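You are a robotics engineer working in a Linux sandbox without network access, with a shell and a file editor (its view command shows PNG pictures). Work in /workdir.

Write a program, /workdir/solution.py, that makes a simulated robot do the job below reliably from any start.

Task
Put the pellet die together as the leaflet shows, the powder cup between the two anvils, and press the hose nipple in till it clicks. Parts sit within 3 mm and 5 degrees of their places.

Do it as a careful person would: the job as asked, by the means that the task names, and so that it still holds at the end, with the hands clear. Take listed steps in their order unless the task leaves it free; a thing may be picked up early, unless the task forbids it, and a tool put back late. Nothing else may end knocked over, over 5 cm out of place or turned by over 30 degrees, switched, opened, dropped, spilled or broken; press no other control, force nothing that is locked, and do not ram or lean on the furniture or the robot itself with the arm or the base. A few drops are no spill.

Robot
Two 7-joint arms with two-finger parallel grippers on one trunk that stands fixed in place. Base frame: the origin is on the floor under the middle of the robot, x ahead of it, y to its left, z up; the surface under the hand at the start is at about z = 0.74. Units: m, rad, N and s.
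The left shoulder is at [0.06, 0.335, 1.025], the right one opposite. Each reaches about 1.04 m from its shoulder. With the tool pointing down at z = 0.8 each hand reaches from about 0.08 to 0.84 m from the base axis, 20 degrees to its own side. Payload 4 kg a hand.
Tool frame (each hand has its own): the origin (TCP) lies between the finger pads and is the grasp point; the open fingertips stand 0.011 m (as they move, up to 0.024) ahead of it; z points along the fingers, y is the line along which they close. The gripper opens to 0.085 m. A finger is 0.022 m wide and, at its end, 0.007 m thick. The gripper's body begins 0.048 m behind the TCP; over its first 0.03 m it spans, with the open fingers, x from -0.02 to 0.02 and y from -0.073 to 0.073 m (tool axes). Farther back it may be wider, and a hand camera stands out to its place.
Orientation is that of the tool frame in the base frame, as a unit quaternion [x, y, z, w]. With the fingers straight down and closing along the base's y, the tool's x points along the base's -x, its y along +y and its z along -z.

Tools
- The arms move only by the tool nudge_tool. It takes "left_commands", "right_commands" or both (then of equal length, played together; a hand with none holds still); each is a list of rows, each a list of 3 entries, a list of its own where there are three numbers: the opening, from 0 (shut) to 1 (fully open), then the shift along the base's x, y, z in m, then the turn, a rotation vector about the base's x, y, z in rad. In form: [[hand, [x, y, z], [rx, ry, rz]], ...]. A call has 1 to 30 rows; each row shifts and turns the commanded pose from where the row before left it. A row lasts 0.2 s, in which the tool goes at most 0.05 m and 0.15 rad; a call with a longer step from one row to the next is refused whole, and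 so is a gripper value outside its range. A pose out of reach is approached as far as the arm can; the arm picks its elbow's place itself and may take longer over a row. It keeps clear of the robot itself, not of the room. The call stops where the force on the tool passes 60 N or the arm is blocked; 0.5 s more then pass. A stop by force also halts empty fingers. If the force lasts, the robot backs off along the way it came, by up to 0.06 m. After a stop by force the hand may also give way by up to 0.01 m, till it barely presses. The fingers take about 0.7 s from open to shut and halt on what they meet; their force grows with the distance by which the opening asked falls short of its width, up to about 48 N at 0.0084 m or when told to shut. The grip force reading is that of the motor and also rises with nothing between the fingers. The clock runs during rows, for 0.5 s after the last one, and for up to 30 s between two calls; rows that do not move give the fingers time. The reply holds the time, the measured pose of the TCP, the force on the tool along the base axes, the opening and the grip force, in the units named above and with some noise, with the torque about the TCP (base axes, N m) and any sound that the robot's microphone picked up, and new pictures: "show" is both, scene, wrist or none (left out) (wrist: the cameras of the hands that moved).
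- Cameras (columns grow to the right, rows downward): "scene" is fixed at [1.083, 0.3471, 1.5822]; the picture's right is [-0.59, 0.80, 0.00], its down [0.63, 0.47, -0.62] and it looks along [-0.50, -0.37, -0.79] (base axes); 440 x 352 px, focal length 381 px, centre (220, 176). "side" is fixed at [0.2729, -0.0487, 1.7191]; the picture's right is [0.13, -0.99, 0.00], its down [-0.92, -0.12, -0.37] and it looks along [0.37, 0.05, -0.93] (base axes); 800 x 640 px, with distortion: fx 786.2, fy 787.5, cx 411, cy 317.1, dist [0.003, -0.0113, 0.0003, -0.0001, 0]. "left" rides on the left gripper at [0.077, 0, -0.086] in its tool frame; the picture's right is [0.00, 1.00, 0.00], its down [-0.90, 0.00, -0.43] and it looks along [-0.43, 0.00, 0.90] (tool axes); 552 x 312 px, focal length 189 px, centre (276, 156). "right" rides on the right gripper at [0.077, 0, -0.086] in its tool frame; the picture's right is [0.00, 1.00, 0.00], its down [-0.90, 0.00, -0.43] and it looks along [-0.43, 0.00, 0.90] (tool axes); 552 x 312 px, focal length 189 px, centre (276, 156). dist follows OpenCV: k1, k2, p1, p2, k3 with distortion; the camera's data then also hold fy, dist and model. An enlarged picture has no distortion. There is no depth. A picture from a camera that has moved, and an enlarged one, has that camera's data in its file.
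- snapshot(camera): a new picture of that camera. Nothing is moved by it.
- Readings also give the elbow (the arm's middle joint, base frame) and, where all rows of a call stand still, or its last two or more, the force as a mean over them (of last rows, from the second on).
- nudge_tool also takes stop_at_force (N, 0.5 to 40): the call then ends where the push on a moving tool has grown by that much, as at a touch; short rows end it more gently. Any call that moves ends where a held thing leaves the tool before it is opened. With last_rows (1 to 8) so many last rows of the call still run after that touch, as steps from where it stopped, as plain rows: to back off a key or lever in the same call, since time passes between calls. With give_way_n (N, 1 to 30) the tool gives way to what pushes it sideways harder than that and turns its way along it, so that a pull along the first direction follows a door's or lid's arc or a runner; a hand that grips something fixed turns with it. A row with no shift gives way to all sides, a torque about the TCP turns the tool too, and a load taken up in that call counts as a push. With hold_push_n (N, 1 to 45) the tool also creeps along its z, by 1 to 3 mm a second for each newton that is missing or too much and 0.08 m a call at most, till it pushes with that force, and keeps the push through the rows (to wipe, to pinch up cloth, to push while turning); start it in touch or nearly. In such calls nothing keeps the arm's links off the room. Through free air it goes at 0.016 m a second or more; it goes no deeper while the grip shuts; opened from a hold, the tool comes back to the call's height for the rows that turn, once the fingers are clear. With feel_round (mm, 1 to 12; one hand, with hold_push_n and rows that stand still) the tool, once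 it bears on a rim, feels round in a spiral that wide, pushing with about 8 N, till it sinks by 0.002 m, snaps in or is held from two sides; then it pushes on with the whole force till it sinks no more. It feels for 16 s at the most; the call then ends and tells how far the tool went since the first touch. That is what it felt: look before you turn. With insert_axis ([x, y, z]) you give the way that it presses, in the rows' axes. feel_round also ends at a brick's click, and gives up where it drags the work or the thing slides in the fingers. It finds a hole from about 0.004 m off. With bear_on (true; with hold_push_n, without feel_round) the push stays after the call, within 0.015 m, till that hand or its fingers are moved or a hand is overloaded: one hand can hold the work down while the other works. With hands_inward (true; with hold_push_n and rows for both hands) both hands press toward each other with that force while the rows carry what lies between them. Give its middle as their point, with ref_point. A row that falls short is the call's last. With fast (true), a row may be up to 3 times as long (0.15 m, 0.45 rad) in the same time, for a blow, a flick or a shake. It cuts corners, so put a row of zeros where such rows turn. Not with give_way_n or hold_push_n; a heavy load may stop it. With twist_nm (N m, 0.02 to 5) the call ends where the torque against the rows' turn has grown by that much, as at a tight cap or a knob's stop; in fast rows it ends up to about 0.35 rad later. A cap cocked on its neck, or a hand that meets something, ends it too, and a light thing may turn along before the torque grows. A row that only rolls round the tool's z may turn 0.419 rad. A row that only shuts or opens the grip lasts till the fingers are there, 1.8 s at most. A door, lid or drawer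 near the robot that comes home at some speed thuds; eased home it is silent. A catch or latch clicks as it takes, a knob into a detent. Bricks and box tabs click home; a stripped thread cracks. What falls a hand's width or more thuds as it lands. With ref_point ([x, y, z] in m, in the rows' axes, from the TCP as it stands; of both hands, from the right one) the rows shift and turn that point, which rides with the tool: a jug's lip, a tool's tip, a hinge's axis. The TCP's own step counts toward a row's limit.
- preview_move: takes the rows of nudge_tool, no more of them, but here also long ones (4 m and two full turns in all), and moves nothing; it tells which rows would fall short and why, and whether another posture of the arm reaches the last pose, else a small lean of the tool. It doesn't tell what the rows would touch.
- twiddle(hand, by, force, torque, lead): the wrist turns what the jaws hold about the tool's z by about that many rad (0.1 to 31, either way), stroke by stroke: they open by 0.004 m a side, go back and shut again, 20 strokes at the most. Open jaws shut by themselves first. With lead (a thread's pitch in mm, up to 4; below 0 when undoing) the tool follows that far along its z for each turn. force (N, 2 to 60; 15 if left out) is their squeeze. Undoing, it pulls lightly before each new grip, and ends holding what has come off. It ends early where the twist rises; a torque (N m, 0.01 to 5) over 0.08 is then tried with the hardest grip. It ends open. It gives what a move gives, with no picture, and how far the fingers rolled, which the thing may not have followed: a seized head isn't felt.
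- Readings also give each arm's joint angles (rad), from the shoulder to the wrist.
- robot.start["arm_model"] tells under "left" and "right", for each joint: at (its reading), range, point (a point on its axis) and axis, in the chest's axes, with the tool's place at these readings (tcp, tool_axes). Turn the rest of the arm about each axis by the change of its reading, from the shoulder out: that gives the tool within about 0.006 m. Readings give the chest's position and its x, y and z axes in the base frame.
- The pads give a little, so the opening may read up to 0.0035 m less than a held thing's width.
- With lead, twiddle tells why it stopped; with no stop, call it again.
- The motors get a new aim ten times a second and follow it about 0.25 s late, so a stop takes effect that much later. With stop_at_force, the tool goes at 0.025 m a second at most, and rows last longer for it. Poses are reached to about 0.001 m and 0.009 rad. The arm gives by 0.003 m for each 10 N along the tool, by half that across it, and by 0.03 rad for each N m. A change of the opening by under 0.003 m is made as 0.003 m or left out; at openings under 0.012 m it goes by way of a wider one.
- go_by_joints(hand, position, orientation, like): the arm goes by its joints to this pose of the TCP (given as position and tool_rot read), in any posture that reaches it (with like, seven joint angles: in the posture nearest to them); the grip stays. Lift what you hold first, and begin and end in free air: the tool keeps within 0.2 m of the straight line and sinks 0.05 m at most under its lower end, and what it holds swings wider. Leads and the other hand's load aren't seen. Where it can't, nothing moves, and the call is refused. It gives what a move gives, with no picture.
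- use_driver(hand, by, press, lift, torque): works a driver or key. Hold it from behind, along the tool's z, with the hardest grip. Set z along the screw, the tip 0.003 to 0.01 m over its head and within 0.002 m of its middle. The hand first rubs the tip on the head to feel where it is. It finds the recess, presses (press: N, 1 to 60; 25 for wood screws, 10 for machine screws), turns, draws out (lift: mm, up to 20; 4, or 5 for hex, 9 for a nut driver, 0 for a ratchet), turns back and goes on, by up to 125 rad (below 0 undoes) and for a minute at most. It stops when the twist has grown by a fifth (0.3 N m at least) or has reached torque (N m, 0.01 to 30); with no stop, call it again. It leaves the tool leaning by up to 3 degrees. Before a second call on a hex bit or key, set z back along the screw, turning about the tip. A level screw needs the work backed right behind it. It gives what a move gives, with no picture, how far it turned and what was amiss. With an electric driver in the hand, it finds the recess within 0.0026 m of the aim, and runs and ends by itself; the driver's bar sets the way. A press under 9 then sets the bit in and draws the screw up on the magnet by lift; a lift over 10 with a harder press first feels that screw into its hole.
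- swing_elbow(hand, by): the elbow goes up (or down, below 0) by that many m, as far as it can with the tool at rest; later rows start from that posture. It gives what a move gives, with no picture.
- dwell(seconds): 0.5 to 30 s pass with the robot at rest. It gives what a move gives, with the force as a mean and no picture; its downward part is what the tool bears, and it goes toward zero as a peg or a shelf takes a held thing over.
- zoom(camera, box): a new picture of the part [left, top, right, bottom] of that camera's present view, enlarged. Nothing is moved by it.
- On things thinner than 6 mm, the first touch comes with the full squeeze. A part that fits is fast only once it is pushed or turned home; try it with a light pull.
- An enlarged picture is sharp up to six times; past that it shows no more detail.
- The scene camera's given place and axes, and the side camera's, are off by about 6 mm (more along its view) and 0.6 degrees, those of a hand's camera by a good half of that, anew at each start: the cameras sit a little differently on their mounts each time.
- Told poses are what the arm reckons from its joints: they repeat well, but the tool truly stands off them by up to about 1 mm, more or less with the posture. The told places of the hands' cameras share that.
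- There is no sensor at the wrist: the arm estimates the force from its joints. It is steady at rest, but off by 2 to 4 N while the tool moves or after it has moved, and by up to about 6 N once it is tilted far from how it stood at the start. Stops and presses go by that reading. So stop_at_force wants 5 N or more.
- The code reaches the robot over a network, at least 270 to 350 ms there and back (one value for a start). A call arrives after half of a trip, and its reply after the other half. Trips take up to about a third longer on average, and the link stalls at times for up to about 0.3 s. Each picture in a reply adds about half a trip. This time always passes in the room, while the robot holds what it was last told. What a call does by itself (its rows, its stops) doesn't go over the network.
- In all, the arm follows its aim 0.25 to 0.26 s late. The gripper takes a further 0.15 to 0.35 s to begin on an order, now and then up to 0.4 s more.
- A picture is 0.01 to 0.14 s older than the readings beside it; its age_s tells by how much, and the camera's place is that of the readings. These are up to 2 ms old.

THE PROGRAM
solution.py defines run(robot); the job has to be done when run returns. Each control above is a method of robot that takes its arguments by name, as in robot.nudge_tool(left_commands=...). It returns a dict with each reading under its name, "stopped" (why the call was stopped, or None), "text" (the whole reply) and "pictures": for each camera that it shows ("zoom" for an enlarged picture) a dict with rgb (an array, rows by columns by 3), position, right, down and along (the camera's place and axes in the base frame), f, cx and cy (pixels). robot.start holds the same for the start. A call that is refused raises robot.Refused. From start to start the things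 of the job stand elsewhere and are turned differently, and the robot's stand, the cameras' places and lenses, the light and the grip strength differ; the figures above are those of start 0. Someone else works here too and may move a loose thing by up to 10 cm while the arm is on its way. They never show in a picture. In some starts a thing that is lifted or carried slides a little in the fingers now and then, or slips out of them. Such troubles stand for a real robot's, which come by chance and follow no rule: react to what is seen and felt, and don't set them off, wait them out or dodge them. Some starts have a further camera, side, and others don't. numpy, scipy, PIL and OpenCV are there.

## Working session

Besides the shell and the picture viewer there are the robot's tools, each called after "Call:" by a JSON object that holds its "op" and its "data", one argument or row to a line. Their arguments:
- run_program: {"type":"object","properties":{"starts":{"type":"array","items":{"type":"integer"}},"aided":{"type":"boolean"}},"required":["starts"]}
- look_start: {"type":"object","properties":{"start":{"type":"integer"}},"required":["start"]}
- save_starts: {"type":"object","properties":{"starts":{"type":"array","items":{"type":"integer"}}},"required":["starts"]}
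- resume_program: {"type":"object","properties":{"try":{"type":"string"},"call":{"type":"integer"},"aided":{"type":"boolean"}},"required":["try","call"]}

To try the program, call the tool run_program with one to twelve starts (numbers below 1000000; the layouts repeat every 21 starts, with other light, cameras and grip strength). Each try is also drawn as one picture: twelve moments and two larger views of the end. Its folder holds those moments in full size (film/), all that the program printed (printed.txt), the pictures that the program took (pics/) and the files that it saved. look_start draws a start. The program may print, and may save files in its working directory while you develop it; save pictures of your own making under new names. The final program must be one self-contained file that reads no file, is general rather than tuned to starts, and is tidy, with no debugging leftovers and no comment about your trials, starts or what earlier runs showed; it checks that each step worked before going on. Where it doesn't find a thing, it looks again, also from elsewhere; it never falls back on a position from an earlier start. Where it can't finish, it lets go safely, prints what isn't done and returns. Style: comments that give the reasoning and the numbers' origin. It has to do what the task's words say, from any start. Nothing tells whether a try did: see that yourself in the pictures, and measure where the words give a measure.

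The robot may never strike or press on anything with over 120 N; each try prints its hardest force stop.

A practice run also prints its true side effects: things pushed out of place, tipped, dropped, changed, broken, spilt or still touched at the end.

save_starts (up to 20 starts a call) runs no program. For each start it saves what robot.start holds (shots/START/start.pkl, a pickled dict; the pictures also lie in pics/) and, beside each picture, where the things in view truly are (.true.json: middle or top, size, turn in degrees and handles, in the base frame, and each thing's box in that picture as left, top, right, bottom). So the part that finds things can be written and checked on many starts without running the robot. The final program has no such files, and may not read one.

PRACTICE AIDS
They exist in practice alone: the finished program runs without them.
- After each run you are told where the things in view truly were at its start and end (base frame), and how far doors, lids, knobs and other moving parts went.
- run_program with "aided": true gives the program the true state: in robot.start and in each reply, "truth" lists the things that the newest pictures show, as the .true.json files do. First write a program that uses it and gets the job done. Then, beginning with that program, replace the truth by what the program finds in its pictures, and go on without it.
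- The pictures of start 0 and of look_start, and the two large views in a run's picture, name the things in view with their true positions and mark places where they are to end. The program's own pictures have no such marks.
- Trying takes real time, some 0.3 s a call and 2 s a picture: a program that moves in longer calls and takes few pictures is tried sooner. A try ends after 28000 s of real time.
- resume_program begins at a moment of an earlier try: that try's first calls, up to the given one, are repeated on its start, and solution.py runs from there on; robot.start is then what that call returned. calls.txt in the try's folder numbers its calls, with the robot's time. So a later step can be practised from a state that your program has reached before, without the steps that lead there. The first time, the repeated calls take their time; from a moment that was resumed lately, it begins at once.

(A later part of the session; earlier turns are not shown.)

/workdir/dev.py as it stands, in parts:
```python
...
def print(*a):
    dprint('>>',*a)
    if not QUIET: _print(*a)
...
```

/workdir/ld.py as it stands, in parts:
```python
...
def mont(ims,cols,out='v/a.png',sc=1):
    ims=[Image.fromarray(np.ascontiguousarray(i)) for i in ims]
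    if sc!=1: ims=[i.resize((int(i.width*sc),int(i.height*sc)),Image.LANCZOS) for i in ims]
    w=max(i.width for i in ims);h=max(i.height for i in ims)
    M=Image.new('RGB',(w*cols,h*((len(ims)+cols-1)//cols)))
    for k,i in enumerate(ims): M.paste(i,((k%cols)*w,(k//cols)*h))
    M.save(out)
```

```bash
cd /workdir && cat dev.py aid.py lg ld.py mont.py && ls runs
```

```text
# ======== DEV ========
import pickle, builtins, traceback
np.set_printoptions(precision=4,suppress=True,linewidth=200)
_LOG=[]; _TXT=open('log.txt','w'); _T={}; _N=[0]
def dprint(*a): builtins.print(*a,file=_TXT,flush=True)
_print=print
def print(*a):
    dprint('>>',*a)
    if not QUIET: _print(*a)
QUIET=True
class Proxy:
    def __init__(s,r): s._r=r; s.start=r.start; s.Refused=r.Refused; s.note(r.start)
    def note(s,r):
        if r.get('truth'):
            d={}
            for t in r['truth']: d.setdefault(t['name'],[]).append(t)
            for k,l in d.items():
                if len(l)>=len(_T.get(k,[])): _T[k]=l
            _T['last']=r['truth']
    def __getattr__(s,n):
        def f(**k):
            _N[0]+=1
            r=getattr(s._r,n)(**k); s.note(r)
            if n not in('zoom','snapshot'):
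                ex=[l for l in r['text'].split('\n') if not any(l.startswith(a) for a in ('clock','left_','right_','chest')) and 'joints allow' not in l]
                side='left' if 'left_commands' in k or k.get('hand')=='left' else 'right'
                rows=k.get(side+'_commands',[[0]])
                dprint(f"  #{_N[0]} t{r.get('clock')} {n[:5]} {side[0]} n{len(rows)} ask{rows[-1][0]*85:.1f}",{a:b for a,b in k.items() if 'commands' not in a} or '',r.get(side+'_position'),'F',r.get(side+'_contact_force'),'o',r.get(side+'_opening'),'g',r.get(side+'_grip_force'),' | '.join(ex)[:330])
            else:
                s.pic=list(r['pictures'].values())[0]
            return r
        return f
_vinit=View.__init__
def _vi(s,picture,mount,opening):
    _vinit(s,picture,mount,opening); s.args=(picture,(mount.position,mount.rotation.as_quat()),opening); s.call=_N[0]; s.truth=_T.get('last')
View.__init__=_vi
_measure=measure
def measure(view,guess,**k):
    r=_measure(view,guess,**k)
    tr=[t for t in (view.truth or []) if guess.kind.name in t['name']]
    e=''
    if tr:
        t=min(tr,key=lambda t:np.linalg.norm(np.array(t['centre'])-r.top)); c=np.array(t['centre'])
        e=f"err {((r.top-r.axis*guess.kind.height/2-c)*1e3).round(1)} truetilt {t['tilt']}"
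    dprint(f"  #{view.call} MEAS {guess.kind.name} sup {r.support:.2f} top {r.top} d {((r.top-guess.top)*1e3).round(1)} lean {r.lean:.1f} dlean {np.degrees(np.arccos(min(1,r.axis@guess.axis))):.1f}",e)
    _LOG.append(dict(tag='meas',call=view.call,args=view.args,kind=guess.kind.name,guess=(guess.top.copy(),guess.axis.copy()),k=k,res=(r.top.copy(),r.axis.copy(),r.support),truth=view.truth))
    return r
_run=run
def run(robot):
    P=Proxy(robot)
    try: _run(P)
    except Exception:
        dprint(traceback.format_exc()); _print(traceback.format_exc()[-600:])
    pickle.dump(_LOG,open('log.pkl','wb'))
def _survey(s):
    for h in s.hands: h.zoom([276,101],1.53)
    def top(t): return np.array([*t['centre'][:2],t['foot_top_z'][1]])
    for k in (NIPPLE,SEAL,SLEEVE,ANVIL,CUP,PLUNGER,COLLAR):
        for n,l in _T.items():
            if k.name in n: s.loose+=[Thing(k,top(t),UP) for t in l]
    b=_T['die base'][0]; y=np.radians(b['yaw']); s.boss=Thing(BOSS,top(b),UP)
    s.port=Thing(PORT,top(b)+[.051*np.cos(y),.051*np.sin(y),-.016],UP)
Job.survey=_survey
def _peek(s):
    c=s.robot.start['pictures']['side']; P=s.boss.top+[0,0,.03]; z=5
    d=P-c['position']; u=c['cx']+c['f']*(d@c['right'])/(d@c['along']); v=c['cy']+c['f']*(d@c['down'])/(d@c['along'])
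    r=s.robot.zoom(camera='side',box=[u-400/z,v-320/z,u+400/z,v+320/z]); _LOG.append(dict(tag='peek',call=_N[0],rgb=r['pictures']['zoom']['rgb']))
    dprint('  PEEK',_N[0],[(t['name'].split()[-1],t['centre'],t['tilt']) for t in r['truth'] if apart(np.array(t['centre']),P)<.07])
Job.peek=_peek
#!/bin/bash
# lg run [from [to]]
sed 's/; the commanded pose now.*//; s/the force on the tool changed by as much as was asked/FORCE/; s/stride//; s/nudge //; s/stop_at_force/saf/; s/, / /g' runs/$1*/log.txt | cut -c1-260 | sed -n "${2:-1},${3:-\$}p"
import pickle,glob,numpy as np
from PIL import Image
np.set_printoptions(precision=4,suppress=True,linewidth=200)
def logs(pat='runs/006_*'):
    for f in sorted(glob.glob(pat+'/log.pkl')):
        yield f.split('/')[1],pickle.load(open(f,'rb'))
def mont(ims,cols,out='v/a.png',sc=1):
    ims=[Image.fromarray(np.ascontiguousarray(i)) for i in ims]
    if sc!=1: ims=[i.resize((int(i.width*sc),int(i.height*sc)),Image.LANCZOS) for i in ims]
    w=max(i.width for i in ims);h=max(i.height for i in ims)
    M=Image.new('RGB',(w*cols,h*((len(ims)+cols-1)//cols)))
    for k,i in enumerate(ims): M.paste(i,((k%cols)*w,(k//cols)*h))
    M.save(out)
import sys
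from PIL import Image
out=sys.argv[1]; cols=int(sys.argv[2]); sc=float(sys.argv[3]); fs=sys.argv[4:]
ims=[Image.open(f).convert('RGB') for f in fs]
ims=[i.resize((int(i.width*sc),int(i.height*sc)),Image.LANCZOS) for i in ims]
w=max(i.width for i in ims);h=max(i.height for i in ims)
rows=(len(ims)+cols-1)//cols
M=Image.new('RGB',(w*cols,h*rows))
for k,i in enumerate(ims): M.paste(i,((k%cols)*w,(k//cols)*h))
M.save(out)
003_start4
004_start4
005_start4
006_start42
006_start43
006_start44
006_start45
006_start46
006_start47
006_start48
006_start49
006_start50
006_start51
006_start52
007_start4
008_start4
009_start4
```

```bash
cd /workdir && ./lg 009 1 110
```

```text
  #1 t3.4 l n8 ask85.0  [0.4301 0.1636 1.072] F [-1.4 0.1 -0.2] o 0.0853 g 0.1 
  #2 t5.3 l n5 ask85.0  [0.499 0.2503 1.06] F [0.4 0.2 -0.3] o 0.0853 g 0.0 
>> True
  #4 t9.5 r n8 ask85.0  [0.4104 -0.2081 1.0881] F [-3.1 -1.2 0.0] o 0.0853 g 0.1 
  #5 t11.1 r n4 ask85.0  [0.4993 -0.2499 1.0609] F [-2.7 -0.2 0.0] o 0.0853 g 0.0 
>> True
>> plan hose nipple right [17.5933 16.    ]
  #9 t14.3 l n4 ask85.0  [0.4797 0.3299 0.9806] F [-0.3 0.6 0.9] o 0.0853 g 0.1 
  #10 t17.5 r n11 ask28.0  [0.6863 -0.1348 0.8479] F [-0.1 -0.8 0.2] o 0.0281 g 0.1 
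  #11 MEAS hose nipple sup 0.99 top [ 0.7642 -0.1102  0.7908] d [-0.8 -0.2 -0.2] lean 0.2 dlean 0.2 err [-0.9 -0.2  0.3] truetilt 0
  #12 t19.4 r n3 ask28.0  [0.763 -0.1104 0.8297] F [-1.6 -0.9 2.0] o 0.0281 g 0.1 
  #13 t21.8 r n8 ask28.0 {'saf': 8} [0.7621 -0.1099 0.7906] F [-0.3 -1.4 1.5] o 0.0281 g 0.0 
  #14 MEAS hose nipple sup 0.89 top [ 0.7646 -0.1099  0.7909] d [0.4 0.2 0.1] lean 0.2 dlean 0.2 err [-0.5  0.   0.4] truetilt 0
  #15 t23.8 r n1 ask0.0  [0.7622 -0.11 0.7907] F [-0.6 -1.5 1.5] o 0.0156 g 57.4 
  #16 t25.2 r n3 ask0.0  [0.762 -0.1106 0.813] F [-1.0 -0.4 -2.0] o 0.0156 g 56.3 
  #17 MEAS hose nipple sup 0.87 top [ 0.7645 -0.1101  0.8127] d [ 0.3  0.1 -0.1] lean 0.3 dlean 0.2 err [-0.5  0.1 -0.8] truetilt 0
  #18 t27.9 r n7 ask0.0  [0.6568 0.0035 0.8126] F [-1.7 0.0 -0.9] o 0.0156 g 56.8 
  #19 MEAS hose port sup 0.98 top [0.6826 0.0195 0.76  ] d [-0.2  0.7  0. ] lean 0.0 dlean 0.0 
  #20 MEAS hose nipple sup 0.85 top [0.6588 0.0043 0.8123] d [-0. -0.  0.] lean 0.2 dlean 0.0 err [-0.2  0.4 -0.2] truetilt 0
  #21 t30.4 r n4 ask0.0  [0.6808 0.0184 0.8044] F [-1.2 -0.6 -0.9] o 0.0156 g 56.8 
  PEEK 22 [('base' [0.696 0.068 0.758] 0) ('nipple' [0.683 0.019 0.784] 0)]
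  #23 t32.7 r n5 ask0.0 {'saf': 7} [0.6809 0.0185 0.7938] F [-3.7 -2.0 4.5] o 0.0156 g 56.4 
>>    left [0.449  0.2065 3.114 ] [-3.7 -2.   4.5]
  #24 t33.7 r n1 ask0.0 {'saf': 40} [0.6809 0.0185 0.7938] F [-4.9 -2.7 7.3] o 0.0156 g 57.2 
>>    press [0.449  0.2065 3.114 ] [-4.9 -2.7  7.3]
  #25 t34.6 r n1 ask0.0 {'saf': 40} [0.6809 0.0185 0.7938] F [-5.4 -3.0 8.5] o 0.0156 g 57.1 
>>    press [0.449  0.2065 3.114 ] [-5.4 -3.   8.5]
  #26 t35.6 r n1 ask0.0 {'saf': 40} [0.6809 0.0185 0.7937] F [-6.6 -3.6 11.0] o 0.0156 g 57.0 
>>    press [0.449  0.2065 3.014 ] [-6.6 -3.6 11. ]
  #27 t36.7 r n1 ask0.0 {'saf': 40} [0.6809 0.0185 0.7937] F [-7.3 -4.1 12.3] o 0.0156 g 57.2 
>>    press [0.449  0.2065 3.014 ] [-7.3 -4.1 12.3]
  #28 t37.7 r n1 ask0.0 {'saf': 40} [0.6809 0.0185 0.7937] F [-8.4 -4.7 14.9] o 0.0156 g 56.9 
>>    press [0.449  0.2065 3.014 ] [-8.4 -4.7 14.9]
  #29 t38.7 r n1 ask0.0 {'saf': 40} [0.6809 0.0185 0.7937] F [-6.9 -3.7 15.2] o 0.0156 g 57.1 
>>    press [0.449  0.2065 3.014 ] [-6.9 -3.7 15.2]
  #30 t39.7 r n1 ask0.0 {'saf': 40} [0.6809 0.0185 0.7936] F [-7.9 -4.4 17.6] o 0.0156 g 56.8 
>>    press [0.449  0.2065 2.914 ] [-7.9 -4.4 17.6]
  #31 t40.7 r n1 ask0.0 {'saf': 40} [0.6809 0.0186 0.7936] F [-8.7 -4.8 19.2] o 0.0156 g 56.4 
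>>    press [0.449  0.3065 2.914 ] [-8.7 -4.8 19.2]
  #32 t41.7 r n1 ask0.0 {'saf': 40} [0.681 0.0187 0.7935] F [-9.8 -5.5 21.7] o 0.0156 g 57.1 
>>    press [0.549  0.4065 2.814 ] [-9.8 -5.5 21.7]
  #33 t42.7 r n1 ask0.0 {'saf': 40} [0.681 0.0187 0.7935] F [-10.5 -5.8 22.9] o 0.0156 g 57.1 
>>    press [0.549  0.4065 2.814 ] [-10.5  -5.8  22.9]
  #34 t43.7 r n1 ask0.0 {'saf': 40} [0.6812 0.0189 0.7933] F [-11.6 -6.2 24.0] o 0.0156 g 57.1 
>>    press [0.749  0.6065 2.614 ] [-11.6  -6.2  24. ]
  #35 t44.7 r n1 ask0.0 {'saf': 40} [0.6815 0.019 0.7928] F [-11.8 -6.7 25.9] o 0.0156 g 56.9 
>>    press [1.049  0.7065 2.114 ] [-11.8  -6.7  25.9]
  #36 t45.7 r n1 ask0.0  [0.6816 0.0191 0.7929] F [-10.3 -5.9 21.8] o 0.0156 g 56.7 
  PEEK 37 [('base' [0.696 0.068 0.758] 0) ('nipple' [0.684 0.02 0.773] 4)]
  #38 t48.3 r n1 ask24.0  [0.6815 0.0186 0.7934] F [-1.7 -1.4 -0.4] o 0.0244 g 0.0 
  PEEK 39 [('base' [0.696 0.068 0.758] 0) ('nipple' [0.683 0.02 0.774] 0)]
  #40 t50.6 r n5 ask24.0  [0.6807 0.0184 0.8255] F [-1.9 -0.8 -0.9] o 0.0244 g 0.1 
  #41 t52.1 r n4 ask24.0  [0.6279 -0.0113 0.8252] F [-0.9 1.0 0.9] o 0.0244 g 0.0 
  #42 MEAS hose nipple sup 0.99 top [0.6829 0.0196 0.7942] d [0.3 0.2 3.2] lean 0.2 dlean 0.2 err [-0.1 -0.4 -0.3] truetilt 0
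>> plan base seal left [ 0.4058 16.    ]
  #43 t57.2 r n18 ask24.0  [0.4798 -0.3304 0.9794] F [-2.7 0.1 0.6] o 0.0244 g 0.0 
  #44 t59.7 l n8 ask64.0  [0.6295 0.3399 0.812] F [0.6 -0.8 -1.7] o 0.0643 g 0.0 
  #45 MEAS base seal sup 0.92 top [0.7086 0.3409 0.7578] d [-0.4  0.9 -1.2] lean 0.3 dlean 0.3 err [-0.4  0.9 -0.7] truetilt 0
  #46 t62.5 l n3 ask64.0  [0.709 0.3409 0.7936] F [0.2 0.7 -1.6] o 0.0643 g 0.1 
  #47 t64.8 l n4 ask64.0 {'saf': 8} [0.7097 0.3405 0.7768] F [-0.3 0.6 -0.8] o 0.0643 g 0.0 
  #48 MEAS base seal sup 0.85 top [0.7087 0.3413 0.7585] d [0.1 0.3 0.7] lean 0.2 dlean 0.2 err [-0.3  1.3  0. ] truetilt 0
  #49 t67.7 l n1 ask49.0  [0.7096 0.3405 0.7757] F [0.0 0.2 -1.9] o 0.05 g 0.5 
  #50 t69.1 l n3 ask49.0  [0.7098 0.3404 0.7984] F [-0.2 0.9 -2.0] o 0.0492 g 0.2 
  #51 MEAS base seal sup 0.31 top [0.7131 0.3433 0.783 ] d [4.1 2.2 2.6] lean 21.4 dlean 21.2 err [ 2.8  3.1 24.6] truetilt 0
  #52 t73.1 l n13 ask49.0  [0.6634 0.1148 0.8074] F [1.6 0.1 0.6] o 0.0492 g 0.0 
  #53 MEAS die base sup 0.66 top [0.695  0.0683 0.7734] d [-1.   0.3 -2.6] lean 0.1 dlean 0.1 err [-1.   0.3 -2.6] truetilt 0
  #54 MEAS base seal sup 0.05 top [0.6664 0.1118 0.7952] d [3.1 2.6 2.2] lean 15.1 dlean 14.9 err [ -43.1 -228.8   36.8] truetilt 0
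  #55 t76.4 l n7 ask49.0  [0.6997 0.0798 0.8003] F [6.0 6.1 6.8] o 0.0508 g 3.5 
  PEEK 56 [('base' [0.696 0.068 0.758] 0) ('nipple' [0.683 0.02 0.774] 0)]
  #57 t78.6 l n9 ask49.0 {'saf': 7} [0.7018 0.08 0.7966] F [-0.9 0.2 1.0] o 0.05 g 0.1 stopped in row 4 (left hand): FORCE
>>    left [ 7.2964  6.2417 21.7349] [-0.9  0.2  1. ]
  PEEK 58 [('base' [0.696 0.068 0.758] 0) ('nipple' [0.683 0.02 0.774] 0)]
  #59 t80.6 l n1 ask60.0  [0.7022 0.0795 0.7971] F [-0.1 -0.2 1.9] o 0.0604 g 0.1 
  PEEK 60 [('base' [0.696 0.068 0.758] 0) ('nipple' [0.683 0.02 0.774] 0)]
  #61 t82.7 l n4 ask60.0  [0.7013 0.0796 0.8296] F [-1.2 1.6 0.2] o 0.0604 g 0.0 
  #62 t84.2 l n3 ask60.0  [0.6592 0.1228 0.8296] F [-0.5 -0.2 -0.4] o 0.0604 g 0.1 
  #63 MEAS base seal sup 0.42 top [0.6921 0.0634 0.7609] d [-2.9 -4.9 -1.5] lean 0.7 dlean 0.7 err [ -17.9 -277.6    2.4] truetilt 0
>> plan die sleeve left [-11.1552  16.    ]
  #64 t87.9 l n9 ask64.0  [0.5832 0.2324 0.851] F [-0.9 -0.1 -0.5] o 0.0643 g 0.1 
  #65 MEAS die sleeve sup 1.00 top [0.6638 0.2169 0.7972] d [-1.2  0.9 -0.8] lean 0.6 dlean 0.6 err [-1.5  0.9 -0.8] truetilt 0
  #66 t89.8 l n3 ask64.0  [0.6611 0.2177 0.8318] F [-0.8 0.0 -1.0] o 0.0643 g 0.1 
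  #67 t92.2 l n8 ask64.0 {'saf': 8} [0.6608 0.2178 0.7953] F [-0.9 -1.4 0.8] o 0.0643 g 0.1 
  #68 MEAS die sleeve sup 0.98 top [0.6641 0.217  0.7977] d [0.3 0.1 0.4] lean 0.3 dlean 0.3 err [-0.9  0.8 -0.3] truetilt 0
  #69 t94.3 l n1 ask40.0  [0.6608 0.2176 0.7954] F [-0.9 -1.3 0.7] o 0.052 g 56.4 
  #70 t95.7 l n3 ask40.0  [0.6611 0.2171 0.8171] F [-1.5 -0.3 -7.4] o 0.052 g 56.8 
  #71 MEAS die sleeve sup 0.98 top [0.6645 0.217  0.8192] d [ 0.4 -0.1  0.2] lean 0.4 dlean 0.7 err [-0.3  1.   0.2] truetilt 0
  #72 t98.2 l n6 ask40.0  [0.6448 0.0904 0.8431] F [-2.1 0.3 -6.1] o 0.0516 g 56.4 
  #73 MEAS die base sup 0.49 top [0.6954 0.0694 0.774 ] d [-0.6  1.4 -2. ] lean 0.1 dlean 0.1 err [-0.6  1.4 -2. ] truetilt 0
  #74 MEAS die sleeve sup 0.92 top [0.6481 0.0888 0.845 ] d [-0.3  0.  -1.1] lean 0.4 dlean 0.4 err [0.3 0.7 0. ] truetilt 0
  #75 t101.1 l n6 ask40.0  [0.6922 0.0706 0.8344] F [0.2 0.7 -6.0] o 0.0516 g 56.7 
  PEEK 76 [('base' [0.696 0.068 0.758] 0) ('sleeve' [0.696 0.069 0.807] 0) ('nipple' [0.683 0.02 0.774] 0)]
  #77 t103.3 l n5 ask40.0 {'saf': 7} [0.6924 0.0704 0.8198] F [0.4 -0.9 -5.2] o 0.0516 g 56.7 
>>    left [ 0.0361 -0.4038 -0.1639] [ 0.4 -0.9 -5.2]
  PEEK 78 [('base' [0.696 0.068 0.758] 0) ('sleeve' [0.696 0.069 0.792] 1) ('nipple' [0.683 0.02 0.774] 0)]
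  #79 t105.2 l n1 ask60.0  [0.6926 0.0703 0.82] F [-0.5 -0.1 -0.3] o 0.06 g 0.0 
  PEEK 80 [('base' [0.696 0.068 0.758] 0) ('sleeve' [0.696 0.068 0.791] 0) ('nipple' [0.683 0.02 0.774] 0)]
  #81 t107.5 l n5 ask60.0  [0.6922 0.0704 0.8683] F [-1.5 0.0 -0.3] o 0.06 g 0.0 
  #82 t108.8 l n2 ask60.0  [0.6367 0.0937 0.8677] F [-0.3 -1.5 0.1] o 0.06 g 0.0 
  #83 MEAS die sleeve sup 0.97 top [0.6956 0.0691 0.8198] d [ 0.2 -0.3 -1.1] lean 0.9 dlean 0.9 err [-0.8  1.2 -0.2] truetilt 0
>> plan die anvil right [19.2664 16.    ]
  #84 t112.9 l n14 ask60.0  [0.4799 0.3297 0.9804] F [-0.8 -2.0 -0.4] o 0.06 g 0.1 
  #85 t115.7 r n10 ask44.0  [0.6305 -0.1339 0.8155] F [-2.7 -0.4 1.0] o 0.0444 g 0.0 
  #86 MEAS die anvil sup 1.00 top [ 0.7046 -0.1083  0.7595] d [-0.4 -0.3 -0.5] lean 0.3 dlean 0.3 err [-0.4 -0.3 -0.5] truetilt 0
  #87 t117.8 r n3 ask44.0  [0.7043 -0.1086 0.7979] F [-2.6 -1.8 0.4] o 0.0444 g 0.1 
  #88 t119.4 r n4 ask44.0 {'saf': 8} [0.7044 -0.1085 0.7777] F [-2.1 -1.1 0.3] o 0.0444 g 0.0 
  #89 MEAS die anvil sup 0.95 top [ 0.7044 -0.1081  0.7597] d [-0.2  0.2  0.2] lean 0.2 dlean 0.2 err [-0.6 -0.1 -0.3] truetilt 0
  #90 t122.0 r n1 ask26.0  [0.7045 -0.1081 0.7777] F [-2.2 -0.9 0.0] o 0.0316 g 34.6 
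  #91 t123.4 r n3 ask26.0  [0.7045 -0.1088 0.8001] F [-1.2 0.3 -1.0] o 0.0316 g 34.2 
  #92 MEAS die anvil sup 0.97 top [ 0.7046 -0.1088  0.782 ] d [0.4 0.2 0.5] lean 0.2 dlean 0.1 err [-0.4  0.2 -0. ] truetilt 0
  #93 t126.7 r n10 ask26.0  [0.651 0.0409 0.8644] F [-2.6 0.1 -0.7] o 0.0316 g 34.5 
```

View /workdir/start0/pics/000_side.png

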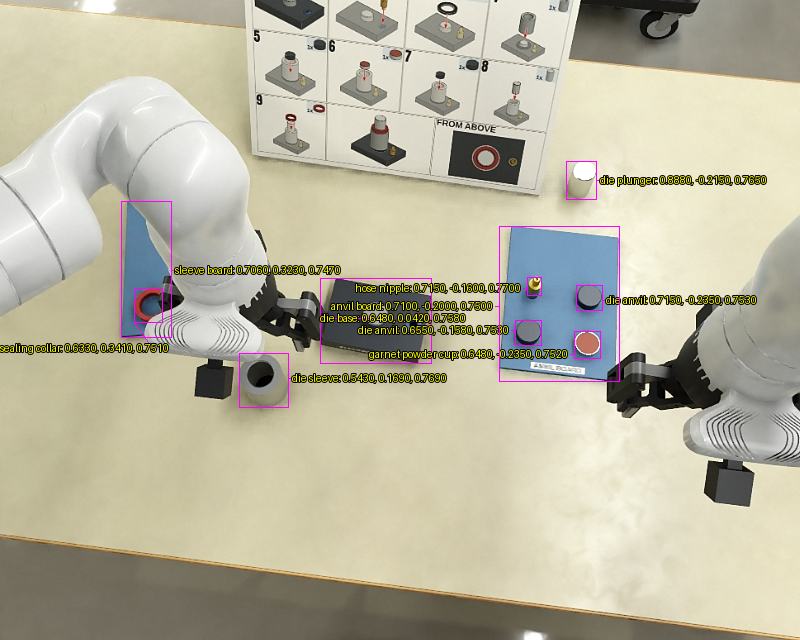

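```bash
cd /workdir && ./lg 009 110 260 | grep -E "PEEK|MEAS|plan|left" | cut -c1-220; python3 -c "
from ld import *
L=pickle.load(open('runs/009_start4/log.pkl','rb'))
P=[e for e in L if e['tag']=='peek']
print([e['call'] for e in P],P[0]['rgb'].shape)
mont([e['rgb'] for e in P if e['call'] in (22,37,39,76,78,80)],3,'v/a.png',0.6)
M=[e for e in L if e['tag']=='meas']
print([(e['call'],e['kind']) for e in M])
mont([e['args'][0]['rgb'] for e in M if e['call'] in (11,14,19,42,45,48,51,53,73)],3,'v/b.png',0.9)
"
```

```text
  #94 MEAS die sleeve sup 0.97 top [0.6957 0.0681 0.8196] d [ 0.3 -1.3 -1.4] lean 0.0 dlean 0.0 err [-0.3  0.1 -0.4] truetilt 0
  #95 MEAS die anvil sup 0.95 top [0.6513 0.0404 0.8464] d [-0.  -0.  -0.1] lean 0.2 dlean 0.1 err [-0.7 -0.6 -0.6] truetilt 0
  PEEK 97 [('base' [0.696 0.068 0.758] 0) ('sleeve' [0.696 0.068 0.791] 0) ('anvil' [0.697 0.067 0.831] 0) ('nipple' [0.683 0.02 0.774] 0)]
>>    left [-0.4309  1.3075 -0.1608] [-1.7  0.   0.6]
  PEEK 99 [('base' [0.696 0.068 0.758] 0) ('sleeve' [0.696 0.068 0.791] 0) ('anvil' [0.696 0.068 0.823] 0) ('nipple' [0.683 0.02 0.774] 0)]
  PEEK 101 [('base' [0.696 0.068 0.758] 0) ('sleeve' [0.696 0.068 0.791] 0) ('anvil' [0.696 0.068 0.783] 0) ('nipple' [0.683 0.02 0.774] 0)]
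  #104 MEAS die sleeve sup 0.98 top [0.696  0.0677 0.8198] d [ 0.6 -1.7 -1.2] lean 0.3 dlean 0.3 err [ 0.2 -0.4 -0.2] truetilt 0
  PEEK 105 [('base' [0.696 0.068 0.758] 0) ('sleeve' [0.696 0.068 0.791] 0) ('anvil' [0.696 0.068 0.783] 0) ('nipple' [0.683 0.02 0.774] 0)]
>> plan powder cup right [14.0362 16.    ]
  #107 MEAS powder cup sup 1.00 top [ 0.6782 -0.1793  0.7581] d [-0.8 -0.3  0.1] lean 0.3 dlean 0.3 err [-0.8 -0.3  0.1] truetilt 0
  #110 MEAS powder cup sup 0.99 top [ 0.6787 -0.1791  0.7584] d [0.5 0.1 0.4] lean 0.2 dlean 0.2 err [-0.3 -0.1  0.4] truetilt 0
  #112 t147.2 r n3 ask29.0  [0.6776 -0.1789 0.7981] F [-0.9 -0.5 -1.0] o 0.0281 g 0.1 stopped in row 3 (right hand): the held thing left the tool; the commanded pose is now the measured one
  #113 MEAS powder cup sup 0.21 top [ 0.6824 -0.178   0.7823] d [4.9 1.1 3.2] lean 21.0 dlean 21.0 err [ 2.6  2.2 24.7] truetilt 0
  #115 MEAS die sleeve sup 1.00 top [0.6961 0.0675 0.8196] d [ 0.7 -1.9 -1.4] lean 0.2 dlean 0.2 err [ 0.  -0.6 -0.4] truetilt 0
  #116 MEAS powder cup sup 0.23 top [0.6576 0.038  0.85  ] d [2.3 3.1 5.1] lean 16.9 dlean 17.0 err [-18.8 216.1  92.3] truetilt 0
  PEEK 118 [('base' [0.696 0.068 0.758] 0) ('sleeve' [0.696 0.068 0.791] 0) ('anvil' [0.696 0.068 0.783] 0) ('nipple' [0.683 0.02 0.774] 0)]
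>>    left [-0.0056  0.4271  6.3169] [-1.9 -0.8  1.3]
  PEEK 120 [('base' [0.696 0.068 0.758] 0) ('sleeve' [0.696 0.068 0.791] 0) ('anvil' [0.696 0.068 0.783] 0) ('nipple' [0.683 0.02 0.774] 0)]
  PEEK 122 [('base' [0.696 0.068 0.758] 0) ('sleeve' [0.696 0.068 0.791] 0) ('anvil' [0.696 0.068 0.783] 0) ('nipple' [0.683 0.02 0.774] 0)]
  #125 MEAS die sleeve sup 1.00 top [0.696  0.0674 0.8194] d [ 0.6 -2.  -1.6] lean 0.5 dlean 0.5 err [-0.1 -0.8 -0.6] truetilt 0
  PEEK 126 [('base' [0.696 0.068 0.758] 0) ('sleeve' [0.696 0.068 0.791] 0) ('anvil' [0.696 0.068 0.783] 0) ('nipple' [0.683 0.02 0.774] 0)]
>> plan die anvil right [11.9233 16.    ]
  #128 MEAS die anvil sup 1.00 top [ 0.7645 -0.1853  0.7594] d [-0.5 -0.3 -0.6] lean 0.5 dlean 0.5 err [-0.6 -0.3 -0.6] truetilt 0
  #131 MEAS die anvil sup 0.98 top [ 0.7647 -0.185   0.76  ] d [0.2 0.3 0.6] lean 0.2 dlean 0.2 err [-0.3  0.  -0. ] truetilt 0
  #134 MEAS die anvil sup 0.97 top [ 0.7644 -0.1848  0.7815] d [0.6 0.1 0.7] lean 0.2 dlean 0.2 err [-0.7  0.2 -0.5] truetilt 0
  #136 MEAS die sleeve sup 1.00 top [0.6961 0.0678 0.8198] d [ 0.7 -1.6 -1.2] lean 0.1 dlean 0.1 err [ 0.1 -0.2 -0.2] truetilt 0
  #137 MEAS die anvil sup 0.96 top [0.6521 0.0407 0.8433] d [ 0.1  0.1 -3.1] lean 0.9 dlean 0.8 err [-0.8 -0.4 -0.7] truetilt 1
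  PEEK 139 [('base' [0.696 0.068 0.758] 0) ('sleeve' [0.696 0.068 0.791] 0) ('anvil' [0.696 0.068 0.783] 0) ('anvil' [0.698 0.066 0.831] 0) ('nipple' [0.683 0.02 0.774] 0)]
>>    left [-0.0539  0.4687  1.7989] [-2.   0.3  2.2]
  PEEK 141 [('base' [0.696 0.068 0.758] 0) ('sleeve' [0.696 0.068 0.791] 0) ('anvil' [0.696 0.068 0.783] 0) ('anvil' [0.697 0.067 0.825] 0) ('nipple' [0.683 0.02 0.774] 0)]
  PEEK 143 [('base' [0.696 0.068 0.758] 0) ('sleeve' [0.696 0.068 0.791] 0) ('anvil' [0.696 0.068 0.783] 0) ('anvil' [0.697 0.069 0.821] 16) ('nipple' [0.683 0.02 0.774] 0)]
  #146 MEAS die sleeve sup 0.76 top [0.6961 0.0677 0.8196] d [ 0.8 -1.7 -1.4] lean 0.7 dlean 0.7 err [ 0.4 -0.5 -0.4] truetilt 0
  PEEK 147 [('base' [0.696 0.068 0.758] 0) ('sleeve' [0.696 0.068 0.791] 0) ('anvil' [0.696 0.068 0.783] 0) ('anvil' [0.697 0.069 0.821] 16) ('nipple' [0.683 0.02 0.774] 0)]
>> plan die plunger left [-20.9286  24.    ]
  #150 MEAS die plunger sup 0.99 top [0.8102 0.0482 0.7889] d [-0.8  0.2 -1.1] lean 0.4 dlean 0.4 err [-0.9  0.4 -1.1] truetilt 0
  #153 MEAS die plunger sup 0.98 top [0.8105 0.0486 0.7893] d [0.3 0.3 0.3] lean 0.5 dlean 0.5 err [-0.5  0.8 -0.7] truetilt 0
  #156 MEAS die plunger sup 0.97 top [0.8103 0.0484 0.81  ] d [-0.3  0.1 -0.9] lean 0.5 dlean 0.7 err [-0.4  0.5 -1. ] truetilt 0
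  #158 MEAS die sleeve sup 0.74 top [0.6955 0.0691 0.8193] d [ 0.1 -0.3 -1.7] lean 0.2 dlean 0.2 err [-0.6  1.1 -0.7] truetilt 0
  #159 MEAS die plunger sup 0.93 top [0.6483 0.0883 0.8834] d [ 0.  -0.   0.1] lean 0.2 dlean 0.4 err [-0.6  1.4 -0.6] truetilt 0
  PEEK 161 [('base' [0.696 0.068 0.758] 0) ('sleeve' [0.697 0.068 0.791] 0) ('anvil' [0.696 0.068 0.783] 0) ('anvil' [0.696 0.068 0.797] 0) ('plunger' [0.696 0.067 0.849] 1) ('nipple' [0.683 0.02 0.774] 0)]
>>    left [ 0.2822  0.5456 -0.6896] [-2.6 -0.3 -3.3]
  PEEK 163 [('base' [0.696 0.068 0.758] 0) ('sleeve' [0.697 0.068 0.791] 0) ('anvil' [0.696 0.068 0.783] 0) ('anvil' [0.696 0.068 0.797] 0) ('plunger' [0.697 0.068 0.84] 1) ('nipple' [0.683 0.02 0.774] 0)]
  PEEK 165 [('base' [0.696 0.068 0.758] 0) ('sleeve' [0.696 0.068 0.791] 0) ('anvil' [0.696 0.068 0.783] 0) ('anvil' [0.696 0.068 0.797] 0) ('plunger' [0.696 0.068 0.829] 0) ('nipple' [0.683 0.02 0.774] 0)]
  #168 MEAS die plunger sup 0.98 top [0.6956 0.0691 0.8532] d [ -0.5   1.4 -11.1] lean 0.6 dlean 0.6 err [-0.6  1.3 -0.8] truetilt 0
>> plan sealing collar left [ 7.4209 16.    ]
  #170 MEAS sealing collar sup 0.99 top [0.6844 0.4178 0.7553] d [-1.6  0.8 -0.7] lean 0.6 dlean 0.6 err [-1.7  0.8 -0.7] truetilt 0
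  #173 MEAS sealing collar sup 0.93 top [0.6848 0.4181 0.7559] d [0.4 0.4 0.6] lean 0.1 dlean 0.1 err [-1.2  1.1 -0.1] truetilt 0
  #176 MEAS sealing collar sup 0.87 top [0.6846 0.4182 0.7774] d [-0.  -0.  -0.3] lean 0.4 dlean 0.4 err [-0.3  1.2 -0.6] truetilt 0
  #178 MEAS die plunger sup 0.38 top [0.6958 0.0698 0.8586] d [-0.4  2.1 -5.7] lean 0.0 dlean 0.0 err [-0.2  1.8  4.6] truetilt 0
  #179 MEAS sealing collar sup 0.86 top [0.6506 0.0866 0.8869] d [-0.   0.  -0.1] lean 0.7 dlean 0.3 err [-0.4  0.6 -0.1] truetilt 1
  PEEK 181 [('base' [0.696 0.068 0.758] 0) ('sleeve' [0.696 0.068 0.791] 0) ('collar' [0.696 0.069 0.868] 0) ('anvil' [0.696 0.068 0.783] 0) ('anvil' [0.696 0.068 0.797] 0) ('plunger' [0.696 0.068 0.829] 0) ('nipple' [0.
>>    left [-0.0736 -0.403   1.8402] [ 0.8 -2.2  3.5]
  PEEK 183 [('base' [0.696 0.068 0.758] 0) ('sleeve' [0.696 0.068 0.791] 0) ('collar' [0.696 0.069 0.825] 0) ('anvil' [0.696 0.068 0.783] 0) ('anvil' [0.697 0.068 0.797] 0) ('plunger' [0.696 0.069 0.829] 0) ('nipple' [0.
  PEEK 185 [('base' [0.696 0.068 0.758] 0) ('sleeve' [0.696 0.068 0.791] 0) ('collar' [0.696 0.069 0.825] 0) ('anvil' [0.696 0.068 0.783] 0) ('anvil' [0.697 0.068 0.797] 0) ('plunger' [0.696 0.069 0.829] 0) ('nipple' [0.
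  #188 MEAS sealing collar sup 0.55 top [0.6956 0.0702 0.8289] d [-0.   0.1  1.6] lean 0.4 dlean 0.4 err [-0.4  1.2 -1.1] truetilt 0
[22, 37, 39, 56, 58, 60, 76, 78, 80, 97, 99, 101, 105, 118, 120, 122, 126, 139, 141, 143, 147, 161, 163, 165, 181, 183, 185] (640, 800, 3)
[(11, 'hose nipple'), (14, 'hose nipple'), (17, 'hose nipple'), (19, 'hose port'), (20, 'hose nipple'), (42, 'hose nipple'), (45, 'base seal'), (48, 'base seal'), (51, 'base seal'), (53, 'die base'), (54, 'base seal'), (63, 'base seal'), (65, 'die sleeve'), (68, 'die sleeve'), (71, 'die sleeve'), (73, 'die base'), (74, 'die sleeve'), (83, 'die sleeve'), (86, 'die anvil'), (89, 'die anvil'), (92, 'die anvil'), (94, 'die sleeve'), (95, 'die anvil'), (104, 'die sleeve'), (107, 'powder cup'), (110, 'powder cup'), (113, 'powder cup'), (115, 'die sleeve'), (116, 'powder cup'), (125, 'die sleeve'), (128, 'die anvil'), (131, 'die anvil'), (134, 'die anvil'), (136, 'die sleeve'), (137, 'die anvil'), (146, 'die sleeve'), (150, 'die plunger'), (153, 'die plunger'), (156, 'die plunger'), (158, 'die sleeve'), (159, 'die plunger'), (168, 'die plunger'), (170, 'sealing collar'), (173, 'sealing collar'), (176, 'sealing collar'), (178, 'die plunger'), (179, 'sealing collar'), (188, 'sealing collar')]
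```

View /workdir/v/a.png

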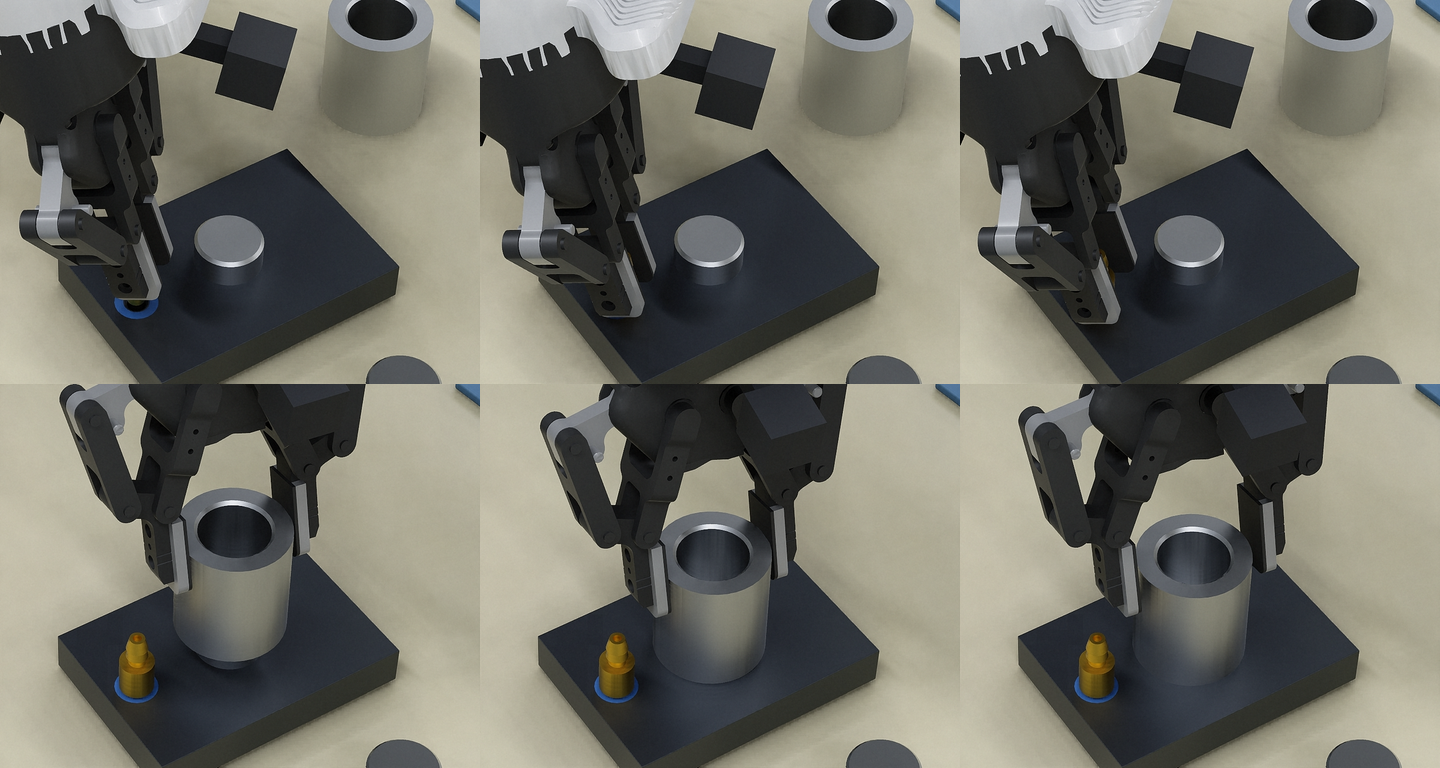

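View /workdir/v/b.png

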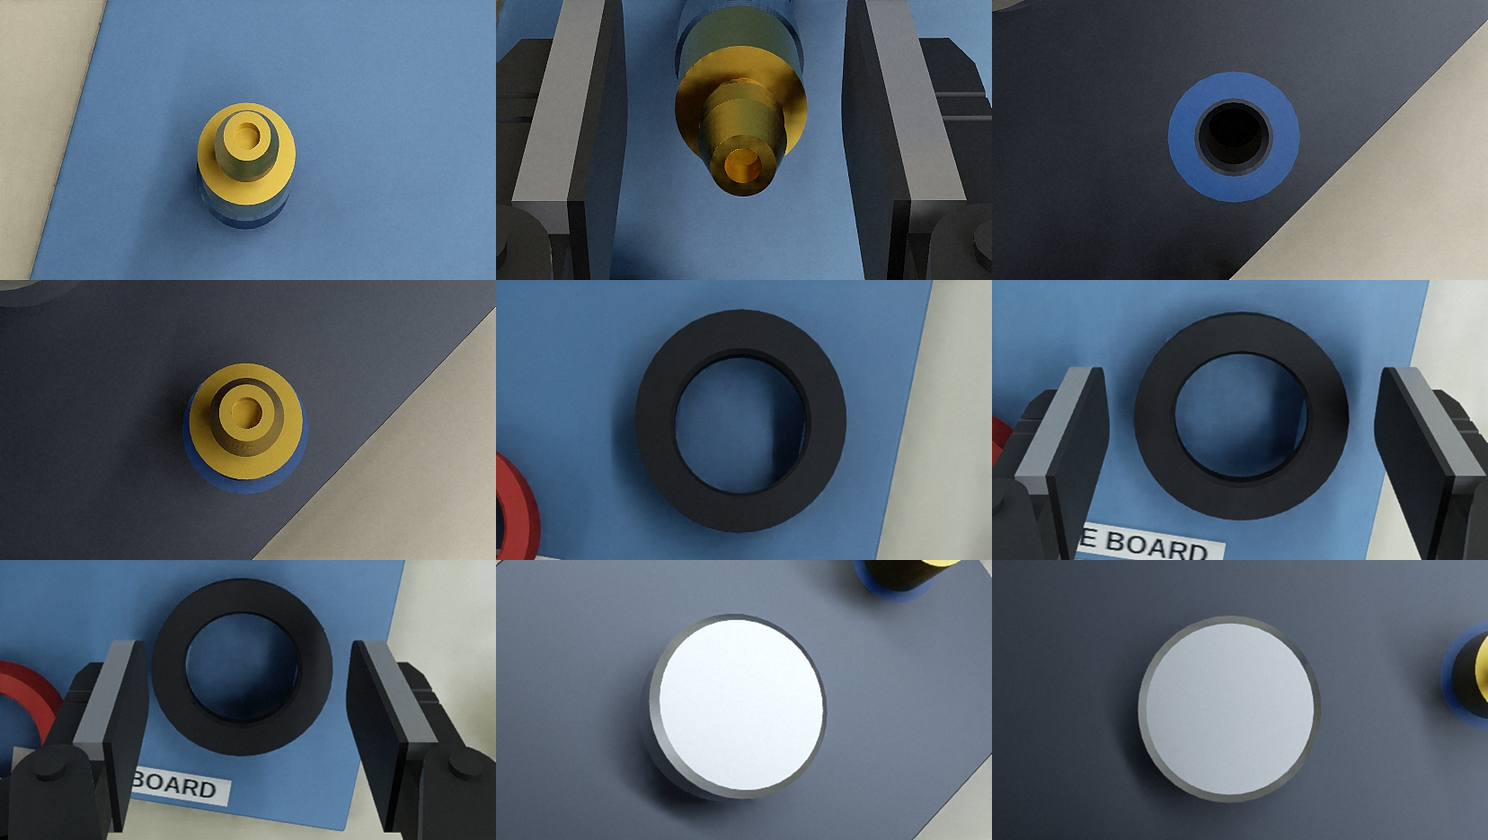

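```bash
cd /workdir && grep -E "#(108|109|110|111|112|138|140|142|174|175) " runs/009_start4/log.txt | cut -c1-250; cat runs/009_start4/calls.txt | sed -n '20,26p;46,50p'; ls runs/009_start4; python3 -c "
from ld import *
L=pickle.load(open('runs/009_start4/log.pkl','rb'))
P=[e for e in L if e['tag']=='peek']
mont([e['rgb'] for e in P if e['call'] in (97,99,101,139,141,143,147,183,185)],3,'v/a.png',0.6)
M=[e for e in L if e['tag']=='meas']
mont([e['args'][0]['rgb'] for e in M if e['call'] in (92,104,110,113,137,146,168,178,188)],3,'v/b.png',0.9)
"
```

```text
  #108 t142.1 nudge r n3 ask44.0  [0.6794, -0.1793, 0.7951] F [-2.3, -1.4, -0.7] o 0.0436 g 0.1 
  #109 t143.7 nudge r n4 ask44.0 {'stop_at_force': 8} [0.6777, -0.1787, 0.7765] F [-1.3, 0.3, 0.7] o 0.0436 g 0.2 
  #110 MEAS powder cup sup 0.99 top [ 0.6787 -0.1791  0.7584] d [0.5 0.1 0.4] lean 0.2 dlean 0.2 err [-0.3 -0.1  0.4] truetilt 0
  #111 t145.5 nudge r n1 ask29.0  [0.6784, -0.1789, 0.7772] F [-1.4, 0.1, 2.0] o 0.0316 g 16.3 
  #112 t147.2 nudge r n3 ask29.0  [0.6776, -0.1789, 0.7981] F [-0.9, -0.5, -1.0] o 0.0281 g 0.1 stopped in row 3 (right hand): the held thing left the tool; the commanded pose is now the measured one
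  #138 t179.3 nudge r n6 ask26.0  [0.6969, 0.0657, 0.8581] F [-1.8, -0.9, -0.4] o 0.0316 g 33.5 
  #140 t181.2 nudge r n3 ask26.0 {'stop_at_force': 7} [0.6962, 0.0662, 0.8527] F [-2.0, 0.3, 2.2] o 0.0316 g 33.8 
  #142 t183.0 nudge r n1 ask40.0  [0.6967, 0.0653, 0.8506] F [-1.1, 0.1, -0.6] o 0.0408 g 0.1 
  #174 t230.9 nudge l n1 ask43.0  [0.6853, 0.4175, 0.7721] F [-1.5, 0.5, -0.1] o 0.0456 g 16.3 
  #175 t232.5 nudge l n3 ask43.0  [0.6853, 0.418, 0.7936] F [-0.8, 1.9, -0.1] o 0.0456 g 16.1 
20 28.7 s zoom
21 30.4 s nudge_tool
22 30.7 s zoom
23 32.7 s nudge_tool
24 33.7 s nudge_tool
25 34.6 s nudge_tool
26 35.6 s nudge_tool
46 62.5 s nudge_tool
47 64.8 s nudge_tool
48 65.1 s zoom
49 67.7 s nudge_tool
50 69.1 s nudge_tool
calls.txt
film
film.png
log.pkl
log.txt
pics
printed.txt
solution.py
```

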